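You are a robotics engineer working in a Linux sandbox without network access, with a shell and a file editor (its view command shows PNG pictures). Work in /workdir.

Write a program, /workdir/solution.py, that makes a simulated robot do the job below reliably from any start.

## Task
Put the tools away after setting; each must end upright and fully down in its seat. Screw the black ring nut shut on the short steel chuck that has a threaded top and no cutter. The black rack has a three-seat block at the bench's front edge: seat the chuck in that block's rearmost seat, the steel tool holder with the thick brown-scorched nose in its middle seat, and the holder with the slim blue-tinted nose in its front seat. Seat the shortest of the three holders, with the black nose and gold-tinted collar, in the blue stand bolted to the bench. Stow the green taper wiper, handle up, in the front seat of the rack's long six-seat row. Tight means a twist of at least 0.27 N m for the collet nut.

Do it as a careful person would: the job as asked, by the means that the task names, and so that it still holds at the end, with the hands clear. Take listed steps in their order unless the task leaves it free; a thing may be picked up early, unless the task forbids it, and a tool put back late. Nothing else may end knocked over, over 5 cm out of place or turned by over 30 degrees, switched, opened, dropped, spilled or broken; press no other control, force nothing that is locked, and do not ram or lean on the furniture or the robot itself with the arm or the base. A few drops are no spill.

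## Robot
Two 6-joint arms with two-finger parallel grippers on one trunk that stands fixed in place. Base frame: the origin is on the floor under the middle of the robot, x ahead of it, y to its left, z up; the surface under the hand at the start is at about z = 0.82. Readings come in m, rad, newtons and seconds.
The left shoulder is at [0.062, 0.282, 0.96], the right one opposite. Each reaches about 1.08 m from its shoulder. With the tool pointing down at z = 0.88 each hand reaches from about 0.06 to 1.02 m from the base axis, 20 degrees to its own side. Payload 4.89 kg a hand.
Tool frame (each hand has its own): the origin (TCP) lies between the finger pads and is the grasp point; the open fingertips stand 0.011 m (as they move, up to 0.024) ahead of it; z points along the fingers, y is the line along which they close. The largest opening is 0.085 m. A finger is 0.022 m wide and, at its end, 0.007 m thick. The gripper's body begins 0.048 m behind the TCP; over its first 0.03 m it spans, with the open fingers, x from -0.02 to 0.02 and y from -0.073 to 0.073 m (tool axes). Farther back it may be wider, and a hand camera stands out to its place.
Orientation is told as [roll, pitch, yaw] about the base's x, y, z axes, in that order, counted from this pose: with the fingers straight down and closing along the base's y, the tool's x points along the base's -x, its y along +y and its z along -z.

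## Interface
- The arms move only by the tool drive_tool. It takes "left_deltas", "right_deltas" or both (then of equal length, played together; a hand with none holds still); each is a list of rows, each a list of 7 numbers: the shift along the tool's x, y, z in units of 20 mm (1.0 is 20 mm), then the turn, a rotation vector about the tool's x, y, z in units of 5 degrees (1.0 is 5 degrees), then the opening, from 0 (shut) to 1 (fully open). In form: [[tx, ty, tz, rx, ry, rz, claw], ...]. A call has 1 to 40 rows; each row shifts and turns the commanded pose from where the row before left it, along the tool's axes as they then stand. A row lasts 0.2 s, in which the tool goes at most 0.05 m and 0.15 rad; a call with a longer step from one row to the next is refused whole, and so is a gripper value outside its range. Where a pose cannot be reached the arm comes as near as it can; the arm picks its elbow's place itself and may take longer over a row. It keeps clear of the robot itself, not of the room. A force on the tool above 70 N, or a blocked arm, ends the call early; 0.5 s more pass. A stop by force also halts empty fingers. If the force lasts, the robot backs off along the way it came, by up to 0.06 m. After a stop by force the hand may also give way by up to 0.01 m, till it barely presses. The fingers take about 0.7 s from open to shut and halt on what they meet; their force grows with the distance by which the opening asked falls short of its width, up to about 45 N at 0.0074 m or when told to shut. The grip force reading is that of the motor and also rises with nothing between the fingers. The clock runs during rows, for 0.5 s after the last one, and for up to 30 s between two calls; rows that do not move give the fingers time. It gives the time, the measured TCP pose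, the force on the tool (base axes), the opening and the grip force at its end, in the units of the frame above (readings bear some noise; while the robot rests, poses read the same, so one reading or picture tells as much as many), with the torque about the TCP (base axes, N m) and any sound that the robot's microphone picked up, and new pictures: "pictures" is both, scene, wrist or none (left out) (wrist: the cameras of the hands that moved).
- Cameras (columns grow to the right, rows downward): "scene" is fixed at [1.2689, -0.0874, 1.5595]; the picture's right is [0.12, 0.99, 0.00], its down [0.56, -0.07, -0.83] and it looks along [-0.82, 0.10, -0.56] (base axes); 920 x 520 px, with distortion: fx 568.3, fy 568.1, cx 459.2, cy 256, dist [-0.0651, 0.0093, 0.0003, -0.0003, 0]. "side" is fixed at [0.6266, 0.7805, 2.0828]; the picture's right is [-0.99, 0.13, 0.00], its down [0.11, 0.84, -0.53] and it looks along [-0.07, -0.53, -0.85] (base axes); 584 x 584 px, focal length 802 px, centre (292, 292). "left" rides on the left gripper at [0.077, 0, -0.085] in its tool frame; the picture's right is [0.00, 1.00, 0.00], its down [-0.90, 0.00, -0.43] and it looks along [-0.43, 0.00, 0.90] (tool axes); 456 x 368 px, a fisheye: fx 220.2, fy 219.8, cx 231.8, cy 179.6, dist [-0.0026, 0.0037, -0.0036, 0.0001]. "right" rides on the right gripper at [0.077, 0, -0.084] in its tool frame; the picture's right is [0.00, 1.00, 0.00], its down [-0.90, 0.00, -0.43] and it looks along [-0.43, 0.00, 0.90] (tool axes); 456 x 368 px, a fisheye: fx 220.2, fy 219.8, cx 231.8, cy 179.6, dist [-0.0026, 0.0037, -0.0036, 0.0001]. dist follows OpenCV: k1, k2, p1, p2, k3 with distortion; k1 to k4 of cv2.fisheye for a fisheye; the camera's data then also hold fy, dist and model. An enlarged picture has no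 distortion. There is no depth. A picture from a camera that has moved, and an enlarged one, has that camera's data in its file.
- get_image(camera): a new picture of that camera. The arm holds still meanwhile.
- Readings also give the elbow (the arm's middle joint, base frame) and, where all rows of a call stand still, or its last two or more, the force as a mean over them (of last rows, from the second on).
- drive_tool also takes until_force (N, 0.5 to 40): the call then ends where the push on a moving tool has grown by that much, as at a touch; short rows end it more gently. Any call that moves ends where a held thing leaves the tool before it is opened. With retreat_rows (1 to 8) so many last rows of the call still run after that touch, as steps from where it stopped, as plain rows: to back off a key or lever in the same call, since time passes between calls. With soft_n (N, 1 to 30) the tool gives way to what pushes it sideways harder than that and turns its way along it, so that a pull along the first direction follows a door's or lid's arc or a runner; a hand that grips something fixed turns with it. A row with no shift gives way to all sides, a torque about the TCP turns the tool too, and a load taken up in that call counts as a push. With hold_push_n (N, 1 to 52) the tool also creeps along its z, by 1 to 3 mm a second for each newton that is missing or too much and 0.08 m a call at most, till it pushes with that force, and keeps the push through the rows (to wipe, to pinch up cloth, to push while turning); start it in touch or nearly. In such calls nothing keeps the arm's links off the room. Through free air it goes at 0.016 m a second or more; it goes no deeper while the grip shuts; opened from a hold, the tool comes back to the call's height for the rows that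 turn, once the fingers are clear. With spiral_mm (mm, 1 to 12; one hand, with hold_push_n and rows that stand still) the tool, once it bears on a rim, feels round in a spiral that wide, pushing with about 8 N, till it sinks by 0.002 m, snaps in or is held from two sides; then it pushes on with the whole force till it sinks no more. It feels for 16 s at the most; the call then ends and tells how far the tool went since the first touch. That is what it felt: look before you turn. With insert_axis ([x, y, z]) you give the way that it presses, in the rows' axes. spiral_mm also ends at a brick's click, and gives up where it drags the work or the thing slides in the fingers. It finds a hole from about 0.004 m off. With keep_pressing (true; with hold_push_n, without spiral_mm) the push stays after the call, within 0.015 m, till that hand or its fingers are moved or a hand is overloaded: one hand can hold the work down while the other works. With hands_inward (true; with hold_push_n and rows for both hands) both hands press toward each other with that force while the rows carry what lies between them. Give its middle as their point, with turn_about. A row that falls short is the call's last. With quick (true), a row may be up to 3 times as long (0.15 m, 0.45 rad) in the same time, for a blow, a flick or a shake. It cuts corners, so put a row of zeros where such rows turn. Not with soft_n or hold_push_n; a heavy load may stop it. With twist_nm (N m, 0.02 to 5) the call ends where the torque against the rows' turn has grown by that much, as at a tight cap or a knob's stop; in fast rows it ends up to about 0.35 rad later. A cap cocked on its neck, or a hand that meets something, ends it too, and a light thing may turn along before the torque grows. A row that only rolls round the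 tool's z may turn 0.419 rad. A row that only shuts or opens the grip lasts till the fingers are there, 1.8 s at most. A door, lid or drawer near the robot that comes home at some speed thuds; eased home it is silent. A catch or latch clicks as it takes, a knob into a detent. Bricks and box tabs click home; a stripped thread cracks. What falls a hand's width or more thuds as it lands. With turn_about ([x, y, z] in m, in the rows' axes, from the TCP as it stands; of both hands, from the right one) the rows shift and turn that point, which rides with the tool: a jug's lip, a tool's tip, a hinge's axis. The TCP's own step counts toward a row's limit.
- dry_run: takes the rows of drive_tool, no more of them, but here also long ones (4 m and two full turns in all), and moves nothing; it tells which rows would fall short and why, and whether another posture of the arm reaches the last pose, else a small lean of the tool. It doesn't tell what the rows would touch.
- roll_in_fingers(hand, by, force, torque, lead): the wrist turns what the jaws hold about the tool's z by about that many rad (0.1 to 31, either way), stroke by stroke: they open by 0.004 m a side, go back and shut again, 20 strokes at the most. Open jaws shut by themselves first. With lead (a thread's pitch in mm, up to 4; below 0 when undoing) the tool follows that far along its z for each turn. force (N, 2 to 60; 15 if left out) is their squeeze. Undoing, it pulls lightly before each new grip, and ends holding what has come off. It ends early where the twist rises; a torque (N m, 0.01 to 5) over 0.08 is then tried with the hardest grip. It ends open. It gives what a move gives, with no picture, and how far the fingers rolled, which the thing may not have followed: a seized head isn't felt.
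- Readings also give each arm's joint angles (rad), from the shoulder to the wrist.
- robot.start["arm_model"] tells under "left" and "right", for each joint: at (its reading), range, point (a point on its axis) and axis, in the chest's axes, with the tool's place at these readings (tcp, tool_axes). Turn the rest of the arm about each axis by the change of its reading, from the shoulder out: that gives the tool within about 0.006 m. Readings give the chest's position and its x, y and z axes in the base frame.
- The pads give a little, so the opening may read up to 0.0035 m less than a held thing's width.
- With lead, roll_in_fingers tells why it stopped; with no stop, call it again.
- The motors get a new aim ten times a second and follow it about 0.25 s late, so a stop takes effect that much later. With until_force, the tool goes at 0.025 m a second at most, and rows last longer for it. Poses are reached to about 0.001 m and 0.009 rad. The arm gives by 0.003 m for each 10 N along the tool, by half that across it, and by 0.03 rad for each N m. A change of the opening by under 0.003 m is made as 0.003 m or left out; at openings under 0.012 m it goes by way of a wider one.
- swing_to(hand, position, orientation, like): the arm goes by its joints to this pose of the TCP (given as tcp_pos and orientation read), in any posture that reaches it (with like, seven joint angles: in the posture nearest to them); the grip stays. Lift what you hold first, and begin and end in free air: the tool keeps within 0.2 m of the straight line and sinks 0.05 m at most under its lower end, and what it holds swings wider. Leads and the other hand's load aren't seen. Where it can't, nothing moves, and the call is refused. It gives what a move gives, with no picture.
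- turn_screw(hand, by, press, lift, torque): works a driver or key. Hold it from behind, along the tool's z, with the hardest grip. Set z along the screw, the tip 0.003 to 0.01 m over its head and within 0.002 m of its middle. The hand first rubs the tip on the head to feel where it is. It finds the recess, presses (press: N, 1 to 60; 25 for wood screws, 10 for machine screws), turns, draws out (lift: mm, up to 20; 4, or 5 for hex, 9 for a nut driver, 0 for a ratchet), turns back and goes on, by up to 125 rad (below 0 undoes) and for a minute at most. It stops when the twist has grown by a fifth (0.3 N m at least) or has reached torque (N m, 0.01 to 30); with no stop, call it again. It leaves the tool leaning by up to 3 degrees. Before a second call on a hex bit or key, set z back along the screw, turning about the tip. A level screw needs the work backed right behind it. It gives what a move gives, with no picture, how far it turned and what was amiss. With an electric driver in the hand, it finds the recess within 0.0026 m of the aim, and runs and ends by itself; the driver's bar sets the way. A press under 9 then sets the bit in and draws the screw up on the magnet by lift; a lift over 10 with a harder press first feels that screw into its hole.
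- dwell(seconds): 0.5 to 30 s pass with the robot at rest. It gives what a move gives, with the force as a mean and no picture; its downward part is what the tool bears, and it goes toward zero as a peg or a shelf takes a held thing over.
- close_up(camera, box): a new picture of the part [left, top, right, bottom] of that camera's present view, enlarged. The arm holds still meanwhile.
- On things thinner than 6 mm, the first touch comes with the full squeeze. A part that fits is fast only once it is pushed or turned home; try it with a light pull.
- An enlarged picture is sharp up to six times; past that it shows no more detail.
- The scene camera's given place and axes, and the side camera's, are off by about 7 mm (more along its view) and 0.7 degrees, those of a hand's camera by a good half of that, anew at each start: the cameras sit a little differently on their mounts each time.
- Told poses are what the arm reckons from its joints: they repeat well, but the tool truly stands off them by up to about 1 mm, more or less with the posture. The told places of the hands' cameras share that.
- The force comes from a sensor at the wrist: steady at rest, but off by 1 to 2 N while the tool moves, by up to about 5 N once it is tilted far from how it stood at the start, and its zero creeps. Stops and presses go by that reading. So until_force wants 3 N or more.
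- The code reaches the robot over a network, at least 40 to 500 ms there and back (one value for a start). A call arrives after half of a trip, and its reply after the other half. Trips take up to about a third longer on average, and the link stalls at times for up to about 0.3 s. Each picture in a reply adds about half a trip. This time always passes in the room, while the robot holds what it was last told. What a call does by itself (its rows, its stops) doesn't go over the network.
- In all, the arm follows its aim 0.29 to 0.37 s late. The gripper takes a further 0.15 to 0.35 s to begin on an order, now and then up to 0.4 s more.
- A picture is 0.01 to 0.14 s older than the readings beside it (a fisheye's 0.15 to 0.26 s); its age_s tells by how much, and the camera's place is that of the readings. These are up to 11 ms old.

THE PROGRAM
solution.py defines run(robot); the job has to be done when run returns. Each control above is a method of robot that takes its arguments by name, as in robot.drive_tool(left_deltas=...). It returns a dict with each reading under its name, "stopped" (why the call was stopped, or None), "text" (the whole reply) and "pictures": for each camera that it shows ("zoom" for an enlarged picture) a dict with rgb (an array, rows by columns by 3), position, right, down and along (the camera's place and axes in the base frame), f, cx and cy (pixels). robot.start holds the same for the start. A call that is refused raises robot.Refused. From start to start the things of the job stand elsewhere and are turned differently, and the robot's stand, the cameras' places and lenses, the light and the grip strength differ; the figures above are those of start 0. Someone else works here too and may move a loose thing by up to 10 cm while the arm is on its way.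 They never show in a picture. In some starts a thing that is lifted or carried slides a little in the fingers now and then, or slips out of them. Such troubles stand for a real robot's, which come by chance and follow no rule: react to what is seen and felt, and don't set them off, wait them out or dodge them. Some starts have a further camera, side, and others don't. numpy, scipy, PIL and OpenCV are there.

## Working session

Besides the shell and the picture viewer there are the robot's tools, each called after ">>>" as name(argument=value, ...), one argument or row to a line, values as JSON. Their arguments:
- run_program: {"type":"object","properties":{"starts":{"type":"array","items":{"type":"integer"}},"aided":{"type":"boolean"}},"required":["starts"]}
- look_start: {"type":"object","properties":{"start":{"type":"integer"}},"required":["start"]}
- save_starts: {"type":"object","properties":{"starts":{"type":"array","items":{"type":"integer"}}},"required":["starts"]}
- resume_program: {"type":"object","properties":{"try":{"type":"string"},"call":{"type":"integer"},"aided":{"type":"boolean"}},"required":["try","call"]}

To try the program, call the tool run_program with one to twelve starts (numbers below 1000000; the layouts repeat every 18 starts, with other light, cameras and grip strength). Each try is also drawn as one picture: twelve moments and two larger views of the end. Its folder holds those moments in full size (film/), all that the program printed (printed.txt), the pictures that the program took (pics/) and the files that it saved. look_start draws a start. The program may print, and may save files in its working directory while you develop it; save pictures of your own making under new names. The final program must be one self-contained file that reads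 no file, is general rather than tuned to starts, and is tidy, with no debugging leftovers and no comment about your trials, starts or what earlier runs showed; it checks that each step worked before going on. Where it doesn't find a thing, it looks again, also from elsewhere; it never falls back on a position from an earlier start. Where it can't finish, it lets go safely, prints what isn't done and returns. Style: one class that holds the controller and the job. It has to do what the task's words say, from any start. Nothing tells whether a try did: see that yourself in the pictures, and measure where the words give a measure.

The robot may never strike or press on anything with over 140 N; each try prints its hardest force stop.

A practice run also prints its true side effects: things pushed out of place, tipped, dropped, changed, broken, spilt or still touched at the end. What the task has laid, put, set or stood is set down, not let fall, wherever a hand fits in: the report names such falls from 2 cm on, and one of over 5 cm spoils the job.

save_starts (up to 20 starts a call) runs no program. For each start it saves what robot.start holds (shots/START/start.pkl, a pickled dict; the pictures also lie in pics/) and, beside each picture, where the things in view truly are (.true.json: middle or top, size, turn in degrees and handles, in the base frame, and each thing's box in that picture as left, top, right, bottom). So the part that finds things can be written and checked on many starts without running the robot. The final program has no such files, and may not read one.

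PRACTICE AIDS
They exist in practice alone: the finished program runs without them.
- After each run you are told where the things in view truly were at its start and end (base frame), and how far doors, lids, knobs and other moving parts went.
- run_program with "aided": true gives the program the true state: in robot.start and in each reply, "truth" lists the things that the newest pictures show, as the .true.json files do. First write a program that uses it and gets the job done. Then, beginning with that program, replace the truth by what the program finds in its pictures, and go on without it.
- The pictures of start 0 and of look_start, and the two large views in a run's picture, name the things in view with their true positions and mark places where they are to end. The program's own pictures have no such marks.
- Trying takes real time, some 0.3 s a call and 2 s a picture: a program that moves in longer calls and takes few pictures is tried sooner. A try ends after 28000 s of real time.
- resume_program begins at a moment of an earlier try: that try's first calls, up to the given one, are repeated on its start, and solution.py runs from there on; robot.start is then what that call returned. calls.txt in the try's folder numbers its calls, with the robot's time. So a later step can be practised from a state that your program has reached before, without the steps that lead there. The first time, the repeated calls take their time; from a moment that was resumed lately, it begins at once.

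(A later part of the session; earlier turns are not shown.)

View /workdir/tmp/m.png

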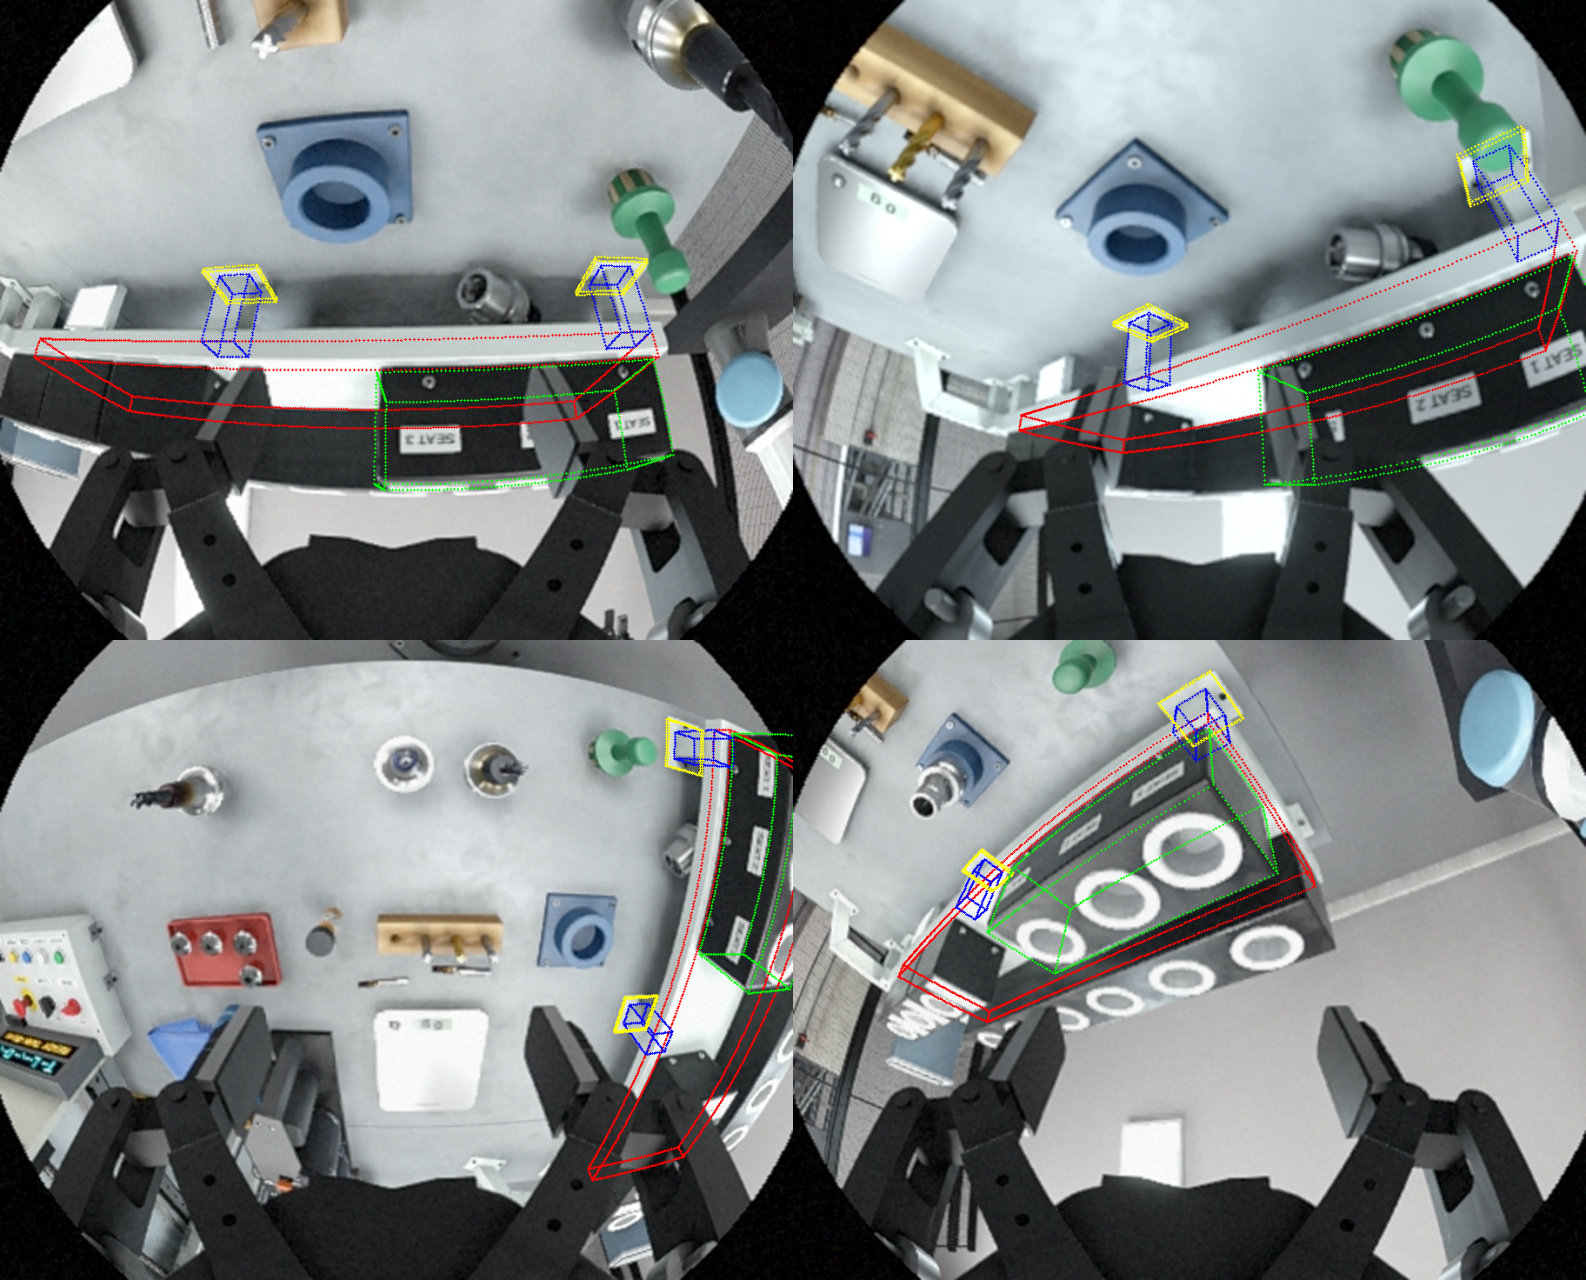

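```bash
cd /workdir && ls && wc -l src/*.py && cat dev/build.sh && cat src/a_head.py src/b_kin.py
```

```text
__pycache__
dev
pics
runs
shots
solution.py
src
start0
tmp
   15 src/a_head.py
  110 src/b_kin.py
  248 src/c_vis.py
  192 src/d_things.py
  439 src/e_class.py
  387 src/f_job.py
 1391 total
#!/bin/bash
cd /workdir; cat src/[a-f]_*.py "$@" > solution.py; python -m py_compile solution.py && python -m pyflakes solution.py 2>/dev/null | head
"""Screws the collet nut onto the chuck and puts the chuck, three tool holders and the taper wiper away."""
from itertools import product
from types import SimpleNamespace

import cv2
import numpy as np
from scipy.spatial import cKDTree
from scipy.spatial.transform import Rotation

HANDS = ('left', 'right')
UP = np.array([0., 0., 1.])
DEG = np.pi / 180
MAX_GAP = 0.085
BENCH = 0.82
RACK_TOP = BENCH + 0.2185


# ---------------------------------------------------------------- poses and the robot's shape
# A pose is [x, y, z, roll, pitch, yaw], as the robot reads it.

def unit(v):
    return v / (np.linalg.norm(v, axis=-1, keepdims=True) + 1e-12)


def wrap(angle):
    return (angle + np.pi) % (2 * np.pi) - np.pi


def heading(angle):
    return np.stack([np.cos(angle), np.sin(angle), 0 * angle], -1)


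def tool_pose(point, yaw, tilt=0.):
    """The fingers point down, leaning forward along the yaw by the tilt, with the camera behind them."""
    return np.array([*point, 0., -tilt, yaw])


def tool_axes(pose):
    return Rotation.from_euler('xyz', pose[..., 3:]).as_matrix() * [-1, 1, -1]


def pose_of(point, axes):
    return np.array([*point, *Rotation.from_matrix(axes * [-1, 1, -1]).as_euler('xyz')])


def shifted(pose, by):
    return pose + [*by, 0, 0, 0]


def backed(pose, distance):
    return shifted(pose, -distance * tool_axes(pose)[:, 2])


def chain(a, b, count):
    return np.linspace(np.asarray(a, float), np.asarray(b, float), count)


def hand_spheres(gap):
    """Spheres [x, y, z, radius] in the tool frame that cover the gripper, its camera and the wrist."""
    out = gap / 2
    knuckle = -0.0835 + np.sqrt(0.0575 ** 2 - (out - 0.0055) ** 2)
    joint = np.array([0, out + 0.0257, knuckle, 0.011])
    finger = np.vstack([
        chain([0.007, out + 0.004, knuckle + 0.017, 0.004], [0.007, out + 0.004, knuckle + 0.047, 0.004], 4),
        chain([0.005, out + 0.011, knuckle + 0.016, 0.008], joint, 2),
        chain(joint, [0, 0.06, knuckle - 0.047, 0.011], 3)[1:],
        chain([0.012, 0.013, -0.077, 0.007], [0.012, out + 0.008, knuckle + 0.0065, 0.007], 4)])
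    finger = np.vstack([finger, finger[finger[:, 0] > 0] * [-1, 1, 1, 1]])
    return np.vstack([finger, finger * [1, -1, 1, 1],
                      chain([0, 0, -0.1, 0.0375], [0, 0, -0.27, 0.044], 7),
                      chain([-0.038, 0, -0.092, 0.02], [-0.038, 0, -0.108, 0.02], 2),
                      chain([0.082, 0, -0.096, 0.022], [0.045, 0, -0.12, 0.016], 3)])


def arm_of(model, chest):
    """Base point, sideways offsets and link lengths of an arm, from the robot's model of it."""
    point, axis = np.array(model['point']), np.array(model['axis'])
    return SimpleNamespace(
        base=point[0] + chest, shoulder=(point[1] - point[0]) @ axis[1], offset=(point[6] - point[0]) @ axis[1],
        upper=np.linalg.norm(np.cross(point[3] - point[1], axis[1])),
        fore=np.linalg.norm(np.cross(point[4] - point[3], axis[1])),
        wrist=abs((point[6] - point[5]) @ axis[5]), hand=abs((model['tcp'] - point[5]) @ axis[6]))


def posture(arm, poses):
    """For each pose: the arm's azimuth, how far it is from its limits (m, below 0 beyond), and spheres on its links."""
    axes = tool_axes(poses)
    centre = poses[:, :3] - arm.hand * axes[:, :, 2]
    out = centre - arm.base
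    radius = np.maximum(np.hypot(out[:, 0], out[:, 1]), 0.15)
    azimuth = np.arctan2(out[:, 1], out[:, 0]) - np.arcsin(arm.offset / radius)
    normal = heading(azimuth + np.pi / 2)
    back = unit(np.cross(normal, axes[:, :, 2]))
    inner = centre + arm.wrist * back
    wrist = inner - arm.offset * normal
    reach = np.linalg.norm(wrist - arm.base, axis=1)
    along = unit(wrist - arm.base)
    ahead = (arm.upper ** 2 - arm.fore ** 2 + reach ** 2) / (2 * reach)
    aside = np.sqrt(np.maximum(arm.upper ** 2 - ahead ** 2, 0))
    elbow = arm.base + ahead[:, None] * along + aside[:, None] * np.cross(along, normal)
    roll = np.arccos(np.clip((back * axes[:, :, 0]).sum(1), -1, 1))
    spare = np.min([arm.upper + arm.fore - 0.004 - reach, reach - 0.14, radius - 0.18, (2.98 - roll) * 0.1], axis=0)
    links = [(elbow + arm.shoulder * normal, elbow, 0.065, 3), (elbow, wrist, 0.048, 9),
             (wrist, inner, 0.05, 4), (inner + 0.015 * back, centre, 0.048, 3)]
    spheres = [np.pad(chain(a, b, count), ((0, 0), (0, 0), (0, 1)), constant_values=size)
               for a, b, size, count in links]
    return azimuth, spare, np.vstack(spheres).transpose(1, 0, 2)


def between(a, b, step, turn, ease=False):
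    """Poses from a (left out) to b, at most a step and a turn apart; with ease they start and end slowly."""
    count = max(np.linalg.norm(b[:3] - a[:3]) / step, np.abs(b[3:] - a[3:]).sum() / turn, 1e-6)
    weights = np.ones(int(np.ceil(count)))
    if ease and count > 0.5:
        ramp = np.arange(1, len(weights) + 3)
        weights = np.minimum(np.minimum(ramp, ramp[::-1]), 3)
    return a + (np.cumsum(weights) / weights.sum())[:, None] * (b - a)


def rows_of(poses, claw):
    """The rows of drive_tool that lead from the first pose through the others."""
    axes = tool_axes(poses)
    shift = np.einsum('nij,ni->nj', axes[:-1], np.diff(poses[:, :3], axis=0))
    turn = Rotation.from_matrix(axes[:-1].transpose(0, 2, 1) @ axes[1:]).as_rotvec(degrees=True)
    return np.c_[shift / 0.02, turn / 5, np.full(len(shift), claw)].tolist()
```

```bash
cd /workdir && cat src/c_vis.py src/d_things.py
```

```text
# ---------------------------------------------------------------- pictures

LENS = np.array([0.077, 0, -0.085])


def project(view, points):
    """Pixels of points; those behind the camera land far outside the picture."""
    q = (points - view.origin) @ view.axes.T
    radius = np.hypot(q[..., 0], q[..., 1]) + 1e-9
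    if view.dist is None:
        scale = 1 / np.maximum(q[..., 2], 1e-4)
    else:
        angle = np.minimum(np.arctan2(radius, q[..., 2]), 1.4)
        scale = angle * np.polyval([*view.dist[::-1], 1], angle * angle) / radius
    return view.centre + view.focal * q[..., :2] * scale[..., None]


def sample(image, pixels):
    """Bilinear values of an image at the pixels, zero outside it."""
    flat = pixels.reshape(-1, 2).astype(np.float32)
    grid = np.pad(flat, ((0, -len(flat) % 1024 + 1024), (0, 0))).reshape(-1, 1024, 2)
    values = cv2.remap(image, grid, None, cv2.INTER_LINEAR)
    return values.reshape(-1, *image.shape[2:])[:len(flat)].reshape(pixels.shape[:-1] + image.shape[2:])


def remount(view, mount):
    """Sets a view's camera to its told place, corrected by a shift and a turn in the camera's own axes."""
    view.origin = view.told_origin + mount[:3] @ view.told_axes
    view.axes = Rotation.from_rotvec(mount[3:]).as_matrix() @ view.told_axes
    return view


def make_view(picture, pose, gap, mount):
    """A hand camera's picture with its edges, and the part of it that the own gripper leaves free."""
    view = SimpleNamespace(
        rgb=picture['rgb'], pose=pose, told_origin=np.array(picture['position']),
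        told_axes=np.array([picture['right'], picture['down'], picture['along']]),
        focal=np.array([picture['f'], picture.get('fy', picture['f'])]),
        centre=np.array([picture['cx'], picture['cy']]),
        dist=picture['dist'] if picture.get('model') == 'fisheye' else None)
    remount(view, mount)
    image = cv2.GaussianBlur(view.rgb.astype(np.float32), (0, 0), 0.7)
    level = cv2.GaussianBlur(image.mean(2), (0, 0), 6)[..., None] + 15
    view.log = np.log(image + 15)
    view.slope = [cv2.Sobel(image, -1, *order, scale=1 / 8) / level for order in ((1, 0), (0, 1))]
    view.busy = cv2.GaussianBlur(saturated(np.hypot(*view.slope).mean(2)), (0, 0), 2)
    free = np.zeros(view.rgb.shape[:2], np.uint8)
    lit = cv2.convexHull(cv2.findNonZero((cv2.medianBlur(view.rgb, 5).max(2) > 40).astype(np.uint8)))
    cv2.fillConvexPoly(free, lit, 1)
    for *point, size in hand_spheres(gap):
        if -0.105 < point[2] and abs(point[0]) < 0.03:
            point = pose[:3] + tool_axes(pose) @ point
            radius = view.focal[0] * np.arcsin(min(1, (size + 0.004) / np.linalg.norm(point - view.origin)))
            cv2.circle(free, project(view, point).clip(-9999, 9999).astype(int).tolist(), int(radius), 0, -1)
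    view.free = cv2.erode(free, np.ones((5, 5)), borderValue=0).astype(np.float32)
    return view


def edge_strength(view, pixels, normals):
    """How sharply the picture changes across the normals, less what it changes along them."""
    across, down = sample(view.slope[0], pixels), sample(view.slope[1], pixels)
    u, v = normals[..., :1].astype(np.float32), normals[..., 1:].astype(np.float32)
    square = np.sqrt(((across * u + down * v) ** 2).mean(-1))
    return np.maximum(square - np.sqrt(((across * v - down * u) ** 2).mean(-1)), 0)


def saturated(strength):
    return strength ** 2 / (strength ** 2 + 0.035 ** 2)


# ---------------------------------------------------------------- fitting turned bodies to pictures
# A body is given by its section, as (height, radius) in mm. It lies at a place: its foot point and its axis.

def turned(section):
    section = np.array(section, float) / 1000
    solid = np.zeros((900, 240), np.uint8)
    cv2.fillPoly(solid, [np.round((section[:, ::-1] + [0, 0.01]) * 4000).astype(np.int32)], 1)
    return SimpleNamespace(section=section, solid=cv2.erode(solid, np.ones((3, 3))), sketches={},
                           height=section[:, 0].max(), radius=section[:, 1].max())


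def outline(body, out, up, spacing):
    """Points, tangents and weights of the edges that an eye at [out, 0, up] in the body's frame sees."""
    section = body.section
    run = np.diff(section, axis=0, append=section[:1])
    length = np.linalg.norm(run, axis=1)
    lift = run[:, 1] * (up - section[:, 0]) + run[:, 0] * section[:, 1]
    parts = []
    for i, (height, radius) in enumerate(section):
        if radius > 0:
            count = int(2 * np.pi * radius / spacing) + 8
            angle = (np.arange(count) + 0.5) * 2 * np.pi / count
            facing = [run[j, 0] * out * np.cos(angle) > lift[j] for j in (i - 1, i)]
            sharp = run[i - 1] @ run[i] < 0.85 * length[i - 1] * length[i]
            weight = np.where(facing[0] != facing[1], 1., 0.5 * (facing[0] & sharp))
            parts.append(np.c_[radius * heading(angle) + height * UP, heading(angle + np.pi / 2), weight])
        if abs(lift[i]) < abs(run[i, 0]) * out and radius + run[i, 1] > 0 < radius:
            count = int(length[i] / spacing) + 1
            at = section[i] + (np.arange(count)[:, None] + 0.5) / count * run[i]
            for side in (1, -1):
                ray = heading(side * np.arccos(lift[i] / (run[i, 0] * out)))
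                tangent = np.tile((run[i, 1] * ray + run[i, 0] * UP) / length[i], (count, 1))
                weight = np.full(count, min(1., length[i] / (count * spacing)))
                parts.append(np.c_[at[:, 1:] * ray + at[:, :1] * UP, tangent, weight])
    edges = np.vstack(parts)
    edges = edges[edges[:, 6] > 0]
    rays = edges[:, None, :3] + unit([out, 0, up] - edges[:, :3])[:, None] * np.geomspace(0.001, 0.2, 56)[:, None]
    rows = ((rays[..., 2] + 0.01) * 4000 + 0.5).astype(int).clip(0, 899)
    columns = (np.hypot(rays[..., 0], rays[..., 1]) * 4000 + 0.5).astype(int).clip(0, 239)
    return edges[~body.solid[rows, columns].any(1)]


def facing_frame(view, foot, axis):
    """The body's axes (rows) with x toward the eye, and the eye's distance out from the axis and up it."""
    eye = view.origin - foot
    up = (eye * axis).sum(-1)
    side = eye - up[..., None] * axis + 1e-6
    x = unit(side)
    return np.stack([x, np.cross(axis, x), axis + 0 * x], -2), np.linalg.norm(side, axis=-1), up


def edge_pixels(view, foot, frame, edges):
    points = foot[..., None, :] + edges[..., :3] @ frame
    pixels = project(view, points)
    tangent = unit(project(view, points + 0.001 * edges[..., 3:6] @ frame) - pixels)
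    return pixels, tangent[..., ::-1] * [1, -1]


def rough_scores(views, body, feet, axes):
    """For many places at once: how well a coarse sketch of the body's edges lies on the edges in the views."""
    total, weights = np.zeros(len(feet)), np.full(len(feet), 20.)
    for view in views:
        frame, out, up = facing_frame(view, feet, axes)
        up = up - body.height / 2
        keys = np.round(np.arctan2(out, up) / 0.1) + 100 * np.round(np.log(np.hypot(out, up)) / 0.3)
        keys, index = np.unique(keys, return_inverse=True)
        for key in keys:
            if key not in body.sketches:
                angle, distance = key % 100 * 0.1 + 0.01, max(np.exp(key // 100 * 0.3), 0.12)
                edges = outline(body, distance * np.sin(angle), distance * np.cos(angle) + body.height / 2, 0.003)
                edges = edges[np.searchsorted(edges[:, 6].cumsum(), np.linspace(0, edges[:, 6].sum(), 64, False))]
                body.sketches[key] = edges
        pixels, normals = edge_pixels(view, feet, frame, np.array([body.sketches[key] for key in keys])[index])
        free = sample(view.free, pixels)
        total += (free * saturated(edge_strength(view, pixels, normals))).sum(1)
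        weights += free.sum(1)
    return total / weights


def fit(layout, start, spread, reaches=(5, 3, 2)):
    """Adjusts parameters till the bodies' edges lie on the pictures' edges.

    layout(parameters) yields (view, body, foot, axis); spread is how far each parameter may plausibly be from its
    start. Gives the parameters, and for each yielded entry the weight of its matched and of its visible edges.
    """
    start, spread = np.array(start, float), np.array(spread, float)
    x = np.zeros(len(start))
    for reach in reaches:
        sights, owner = [], []
        offsets = np.arange(-reach - 0.5, reach + 0.75, 0.5)
        strength, weight = [], []
        for k, (view, body, foot, axis) in enumerate(layout(start + x * spread)):
            frame, out, up = facing_frame(view, foot, axis)
            edges = outline(body, out, up, 3 * np.hypot(out, up - body.height / 2) / view.focal[0])
            pixels, normals = edge_pixels(view, foot, frame, edges)
            seen = sample(view.free, pixels) > 0.9
            edges, pixels, normals = edges[seen], pixels[seen], normals[seen]
            sights.append((edges[:, :3], frame[0], pixels, normals))
            across = pixels[:, None] + offsets[:, None] * normals[:, None]
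            strength.append(edge_strength(view, across, normals[:, None]))
            weight.append(edges[:, 6])
            owner.append(np.full(len(edges), k))
        strength, weight, owner = np.vstack(strength), np.concatenate(weight), np.concatenate(owner)

        def moved(change):
            shifts = []
            for (view, _, foot, axis), (points, front, pixels, normals) in zip(layout(start + change * spread), sights):
                front = unit(front - (front @ axis) * axis)
                now = project(view, foot + points @ [front, np.cross(axis, front), axis])
                shifts.append(((now - pixels) * normals).sum(1))
            return np.concatenate(shifts)

        jacobian = np.stack([moved(x + 0.01 * step) / 0.01 for step in np.eye(len(x))], 1)
        before, middle, after = strength[:, :-2], strength[:, 1:-1], strength[:, 2:]
        peaks = saturated(middle) * (middle > before) * (middle >= after)
        where = offsets[1:-1] + 0.25 * (after - before) / np.maximum(2 * middle - before - after, 1e-6)
        step = np.zeros(len(x))
        for width in np.geomspace(reach / 2, 0.7, 10):
            match = peaks * np.exp(-0.5 * np.minimum(((where - (jacobian @ step)[:, None]) / width) ** 2, 50))
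            mass = match.sum(1) + 1e-9
            trust = weight * mass / (mass + 0.15) / 4
            target = (match * where).sum(1) / mass
            step = np.linalg.solve(jacobian.T * trust @ jacobian + np.eye(len(x)), jacobian.T @ (trust * target) - x)
        x += step
    count = len(sights)
    return start + x * spread, np.bincount(owner, weight * match.max(1), count), np.bincount(owner, weight, count)


def best_spots(feet, scores, count, apart):
    """Indices of the highest scores whose places lie apart."""
    scores, chosen = scores.copy(), []
    while len(chosen) < count and len(scores) and scores.max() > -np.inf:
        chosen.append(scores.argmax())
        scores[np.linalg.norm(feet - feet[chosen[-1]], axis=1) < apart] = -np.inf
    return chosen


def grid(low, high, step, z):
    xs, ys = (np.arange(low[i], high[i] + step / 2, step) for i in (0, 1))
    return np.stack(np.broadcast_arrays(xs[:, None], ys, z), -1)


def ramp(value, low, high):
    return np.clip((value - low) / (high - low), 0, 1).astype(np.float32)


def read_colours(view, bench_points):
    """Adds maps of the colours that matter to a view, each judged against the bare bench in the same picture."""
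    pixels = project(view, bench_points)
    pixels = pixels[(sample(view.free, pixels) > 0.9) & (sample(view.busy, pixels) < 0.1)]
    usable = len(pixels) > 50
    red, green, blue = np.moveaxis(
        view.log - np.median(sample(view.log, pixels) if usable else view.log[view.free > 0], axis=0), 2, 0)
    light, warm, leafy = (red + green + blue) / 3, red - blue, green - (red + blue) / 2
    grey = ramp(np.abs(warm), 0.35, 0.2) * ramp(leafy, 0.25, 0.12)
    view.colours = {'dark': ramp(light, -0.6, -1.1) * grey, 'steel': ramp(light, -1.35, -0.95) * grey,
                    'brown': ramp(warm, 0.1, 0.28) * ramp(light, -0.5, -0.9),
                    'blue': ramp(warm, -0.1, -0.28) * ramp(leafy, 0.2, 0.1), 'green': ramp(leafy, 0.12, 0.25)}
    view.bare = (usable & (np.abs(warm) < 0.12) & (np.abs(leafy) < 0.08) & (-0.6 < light) & (light < 0.3)
                 & (view.busy < 0.2) & (view.free > 0)).astype(np.float32)
    return view


def colour_match(views, mark, feet, axes):
    """For many places at once: the share of the views that show a mark's colour where the body would have it."""
    colour, height, radius = mark
    total, weights = np.zeros(len(feet)), np.full(len(feet), 0.1)
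    for view in views:
        middle = feet + axes * height / 1000
        eye = unit(view.origin - middle)
        side = eye - (eye * axes).sum(1, keepdims=True) * axes
        pixels = project(view, middle + unit(side) * radius / 1000)
        weight = sample(view.free, pixels) * ramp(np.linalg.norm(side, axis=1), 0.1, 0.5)
        total += weight * sample(view.colours[colour], pixels)
        weights += weight
    return total / weights


# ---------------------------------------------------------------- the things of the job

SHANK = [(0, 0), (0, 22.8), (32, 24)]
FLANGE = [(32.4, 31.4), (45.7, 31.5), (49, 27.4), (51.2, 27.4), (53.8, 31), (58, 30.9)]
NECK = [(58, 24), (60.5, 21), (81.7, 21)]
SECTIONS = {
    'seat': [(-0.6, 25.35), (-0.6, 38.75), (0, 38.75), (0, 25.35)],
    'stand': [(-21, 25.4), (-21, 40.5), (-1.5, 40.5), (0, 39), (0, 25.4)],
    'nut': [(0, 18), (0, 24.6), (18.5, 24.8), (22.2, 21.9), (22.2, 12.3), (18, 12.3), (18, 18)],
    'bare chuck': [(32.4, 0)] + FLANGE + NECK + [(83, 19.4), (98, 19.5), (98, 15.8), (60, 12), (60, 0)],
    'chuck': SHANK + FLANGE + NECK + [(83, 21), (83, 24.6), (101.5, 24.8), (105.2, 21.9), (105.2, 12.3), (60, 12), (60, 0)],
    'brown': SHANK + FLANGE + [(66, 17.7), (122, 13.3), (122, 7.6), (174, 7.6), (174, 0)],
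    'blue': SHANK + FLANGE + [(58, 25.5), (65, 15.6), (138, 9.8), (138, 5.6), (185, 5.6), (185, 0)],
    'black': SHANK + FLANGE + [(58, 29.6), (67.3, 17), (103.5, 14.9), (103.5, 5.9), (154, 5.9), (154, 0)],
    'wiper': [(0, 0), (0, 22), (30, 25), (30, 29.7), (37, 29.8), (42, 11.7), (81, 10.6), (85.5, 16.7), (101, 16),
              (104.5, 14.2), (107, 8), (107, 0)]}
# Marks that tell the things apart: (colour, height, radius) in mm, the most telling first.
MARKS = {
    'nut': [('dark', 15, 24), ('dark', 8, 24), ('dark', 19, -19), ('steel', 3, 40), ('steel', 19, -42)],
    'chuck': [('dark', 96, 24), ('dark', 88, 24), ('steel', 70, 21), ('steel', 47, 30), ('steel', 38, 31)],
    'bare chuck': [('blue', 15, 40), ('blue', 30, 38), ('steel', 70, 21), ('steel', 90, 19)],
    'brown': [('brown', 97, 15), ('dark', 150, 7), ('dark', 132, 7), ('dark', 166, 7), ('steel', 70, 17)],
    'blue': [('blue', 130, 10), ('dark', 152, 5), ('dark', 175, 5), ('steel', 98, 13), ('steel', 75, 15)],
    'black': [('dark', 128, 5), ('dark', 92, 15), ('dark', 80, 16), ('dark', 146, 5), ('steel', 47, 30)],
    'wiper': [('green', 94, 16), ('green', 60, 11), ('green', 39, 22)]}
GLINT = 0.1     # what a lesser mark still counts where a reflection hides its colour
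SHAPES = {name: turned(section) for name, section in SECTIONS.items()}


def find_rings(view):
    """Middles of the white seat rings that a view shows on the rack's black top."""
    points = grid(view.origin - 0.45, view.origin + 0.45, 0.004, RACK_TOP)
    pixels = project(view, points)
    free = sample(view.free, pixels) > 0.5
    bright = sample(view.log.mean(2), pixels)
    rims, surrounds = (np.array([np.roll(image, np.round(radius / 0.004 * heading(angle)[:2]).astype(int), (0, 1))
                                 for angle in np.arange(16) * np.pi / 8])
                       for image, radius in ((bright, 0.033), (bright + 5 * ~free, 0.046)))
    dullness = np.percentile(bright[free], 99) - np.sort(rims, axis=0)[3]
    scores = np.sort(rims - surrounds, axis=0)[3:8].mean(0) - np.maximum(dullness - 0.3, 0)
    points, scores = points[scores > 0.3], scores[scores > 0.3]
    return points[best_spots(points, scores, 12, 0.06)]


def merged(found):
    """One middle for each ring, from the rings that several views gave."""
    points = np.vstack(found)
    together = np.linalg.norm(points[:, None] - points, axis=2) < 0.025
    return np.array([np.median(points[together[i]], axis=0)
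                     for i in best_spots(points, together.sum(1).astype(float), 12, 0.05)]).reshape(-1, 3)


def calibrate(views):
    """The error of a hand camera's mount and the seats' middles, from views of the rack out of many poses."""
    found = [find_rings(view) for view in views]
    rings = merged(found)
    pairs = [(view, i) for view, seen in zip(views, found) for i, ring in enumerate(rings)
             if (np.linalg.norm(seen - ring, axis=1) < 0.025).any()]

    def layout(x):
        for view in views:
            remount(view, x[:6])
        return [(view, SHAPES['seat'], np.r_[x[7 + 2 * i:9 + 2 * i], x[6]], UP) for view, i in pairs]

    x = np.r_[np.zeros(6), RACK_TOP, rings[:, :2].ravel()]
    spread = np.r_[[0.004] * 3, [0.01] * 3, 0.002, [0.01] * 2 * len(rings)]
    for reaches in ((14, 8, 4), (3, 2)):
        if len(pairs) < 8:
            return np.zeros(6), np.zeros((0, 3))
        x, matched, visible = fit(layout, x, spread, reaches)
        pairs = [pair for pair, good in zip(pairs, matched > 0.55 * visible) if good]
    layout(x)
    return x[:6], np.array([[*x[7 + 2 * i:9 + 2 * i], x[6]] for i in {i for _, i in pairs}]).reshape(-1, 3)


def seat_rows(rings):
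    """The rings as rows, each from its front seat backward, from the robot's right to its left."""
    rows = []
    for ring in sorted(rings, key=lambda ring: ring[0]):
        row = next((row for row in rows if abs(ring[1] - row[-1][1]) < 0.035), None)
        if row is None:
            rows.append([ring])
        elif ring[0] - row[-1][0] < 0.15:
            row.append(ring)
    return sorted((row for row in rows if len(row) > 1), key=lambda row: row[0][1])


def colour_scores(views, name, feet, axes):
    scores, live = np.ones(len(feet)), np.arange(len(feet))
    for i, mark in enumerate(MARKS[name]):
        scores[live] *= np.maximum(colour_match(views, mark, feet[live], axes[live]), GLINT if i else 0)
        live = live[scores[live] > 0.02]
    scores[scores <= 0.02] = 0
    return scores ** (1 / len(MARKS[name]))


def placed(views, name, foot, axis, spread, reaches=(5, 3, 2)):
    """A thing's place, fitted to the views from a first guess; spread is (sideways, in height, in tilt)."""
    across = unit(np.cross(axis, [0.6, 0.8, 0] if abs(axis[2]) > 0.7 else UP))
    middle = SHAPES[name].height / 2

    def place(x):
        leaning = unit(axis + x[3] * across + x[4] * np.cross(axis, across))
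        return foot + x[:3] + middle * (axis - leaning), leaning

    x, matched, visible = fit(lambda x: [(view, SHAPES[name], *place(x)) for view in views], np.zeros(5),
                              np.take(spread, [0, 0, 1, 2, 2]), reaches)
    foot, axis = place(x)
    return SimpleNamespace(name=name, foot=foot, axis=axis, edges=matched.sum() / (visible.sum() + 20))


def search(views, name, feet, axes, spread):
    """The best fitting of many possible places of a thing, with a score from 0 to 1; None if no colours agree."""
    colours = colour_scores(views, name, feet, axes)
    best = np.argsort(-colours)[:2500]
    best = best[colours[best] > 0]
    feet, axes = feet[best], axes[best]
    scores = colours[best] * rough_scores(views, SHAPES[name], feet, axes) if len(best) else np.zeros(0)
    found = [placed(views, name, feet[i], axes[i], spread) for i in best_spots(np.c_[feet, axes * 0.05], scores, 4, 0.012)]
    for thing in found:
        thing.score = thing.edges * colour_scores(views, name, thing.foot[None], thing.axis[None])[0]
    return max(found, key=lambda thing: thing.score, default=None)


def fallen_places(views, name, points):
    """Feet and axes of the ways in which a thing may lie on those of the points where its colour shows."""
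    tilts = (90, 180) if name == 'nut' else (72, 81, 90, 99)
    axes = np.array([np.sin(tilt * DEG) * heading(turn * DEG) + np.cos(tilt * DEG) * UP
                     for tilt in tilts for turn in np.arange(0, 360, 6 if tilt < 180 else 360)])
    colour, height, _ = MARKS[name][0]
    marks = height / 1000 * axes + drop_to(name, axes)[:, None] * UP
    likely = np.max([np.mean([sample(view.colours[colour], project(view, points + level * UP)) for view in views], axis=0)
                     for level in np.linspace(marks[:, 2].min(), marks[:, 2].max(), 4)], axis=0)
    points = points[np.argsort(-likely)[:min(3000, (likely > 0.3).sum())]]
    return (points[:, None] + marks * UP - height / 1000 * axes).reshape(-1, 3), np.tile(axes, (len(points), 1))


def squared_up(thing):
    """Takes a thing that seems to stand nearly upright on the bench to do so exactly."""
    if thing.axis[2] > np.cos(5 * DEG) and abs(thing.foot[2] - BENCH) < 0.004:
        thing.foot, thing.axis = np.r_[middle_of(thing)[:2], BENCH], UP
    return thing


def carve(views, cells, top=0.4):
    """How high something stands on each cell of the bench: up to where some view first sees bare bench past it."""
    heights = np.zeros(len(cells))
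    live = np.arange(len(cells))
    for z in np.arange(0.005, top, 0.01):
        clear = np.zeros(len(live))
        for view in views:
            clear += sample(view.bare, project(view, cells[live] + z * UP))
        live = live[clear < 0.9]
        heights[live] = z + 0.005
    return heights


def width_at(name, height):
    """The opening of fingers that grip a thing at this height."""
    section = SHAPES[name].section
    outside = section[:section[:, 0].argmax() + 1]
    return 2 * np.interp(np.add.outer(height, np.linspace(-0.013, 0.007, 11)), *outside.T).max(-1)


def middle_of(thing):
    return thing.foot + thing.axis * SHAPES[thing.name].height / 2


def drop_to(name, axes):
    """How far the body's lowest point lies under its foot point, for each of these axes."""
    height, radius = SHAPES[name].section.T
    rise = axes[..., 2:]
    return (radius * np.sqrt(np.maximum(1 - rise ** 2, 0)) - height * rise).max(-1)


def skin(name, foot, axis):
    """Points about 8 mm apart on a thing's surface."""
    across = unit(np.cross(axis, [0.6, 0.8, 0] if abs(axis[2]) > 0.7 else UP))
    section = SHAPES[name].section
    points = []
    for a, b in zip(section, section[1:]):
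        for height, radius in chain(a, b, int(np.linalg.norm(b - a) / 0.008) + 2)[1:]:
            ring = heading(np.linspace(0, 2 * np.pi, int(radius * 800) + 1, False))
            points.append(foot + (radius * ring + height * UP) @ [across, np.cross(axis, across), axis])
    return np.vstack(points)


def lean_of(axis):
    """The shortest turn from upright to this axis, as a rotation vector."""
    return unit(np.cross(UP, axis) + [1e-9, 0, 0]) * np.arccos(np.clip(axis[2], -1, 1))
```

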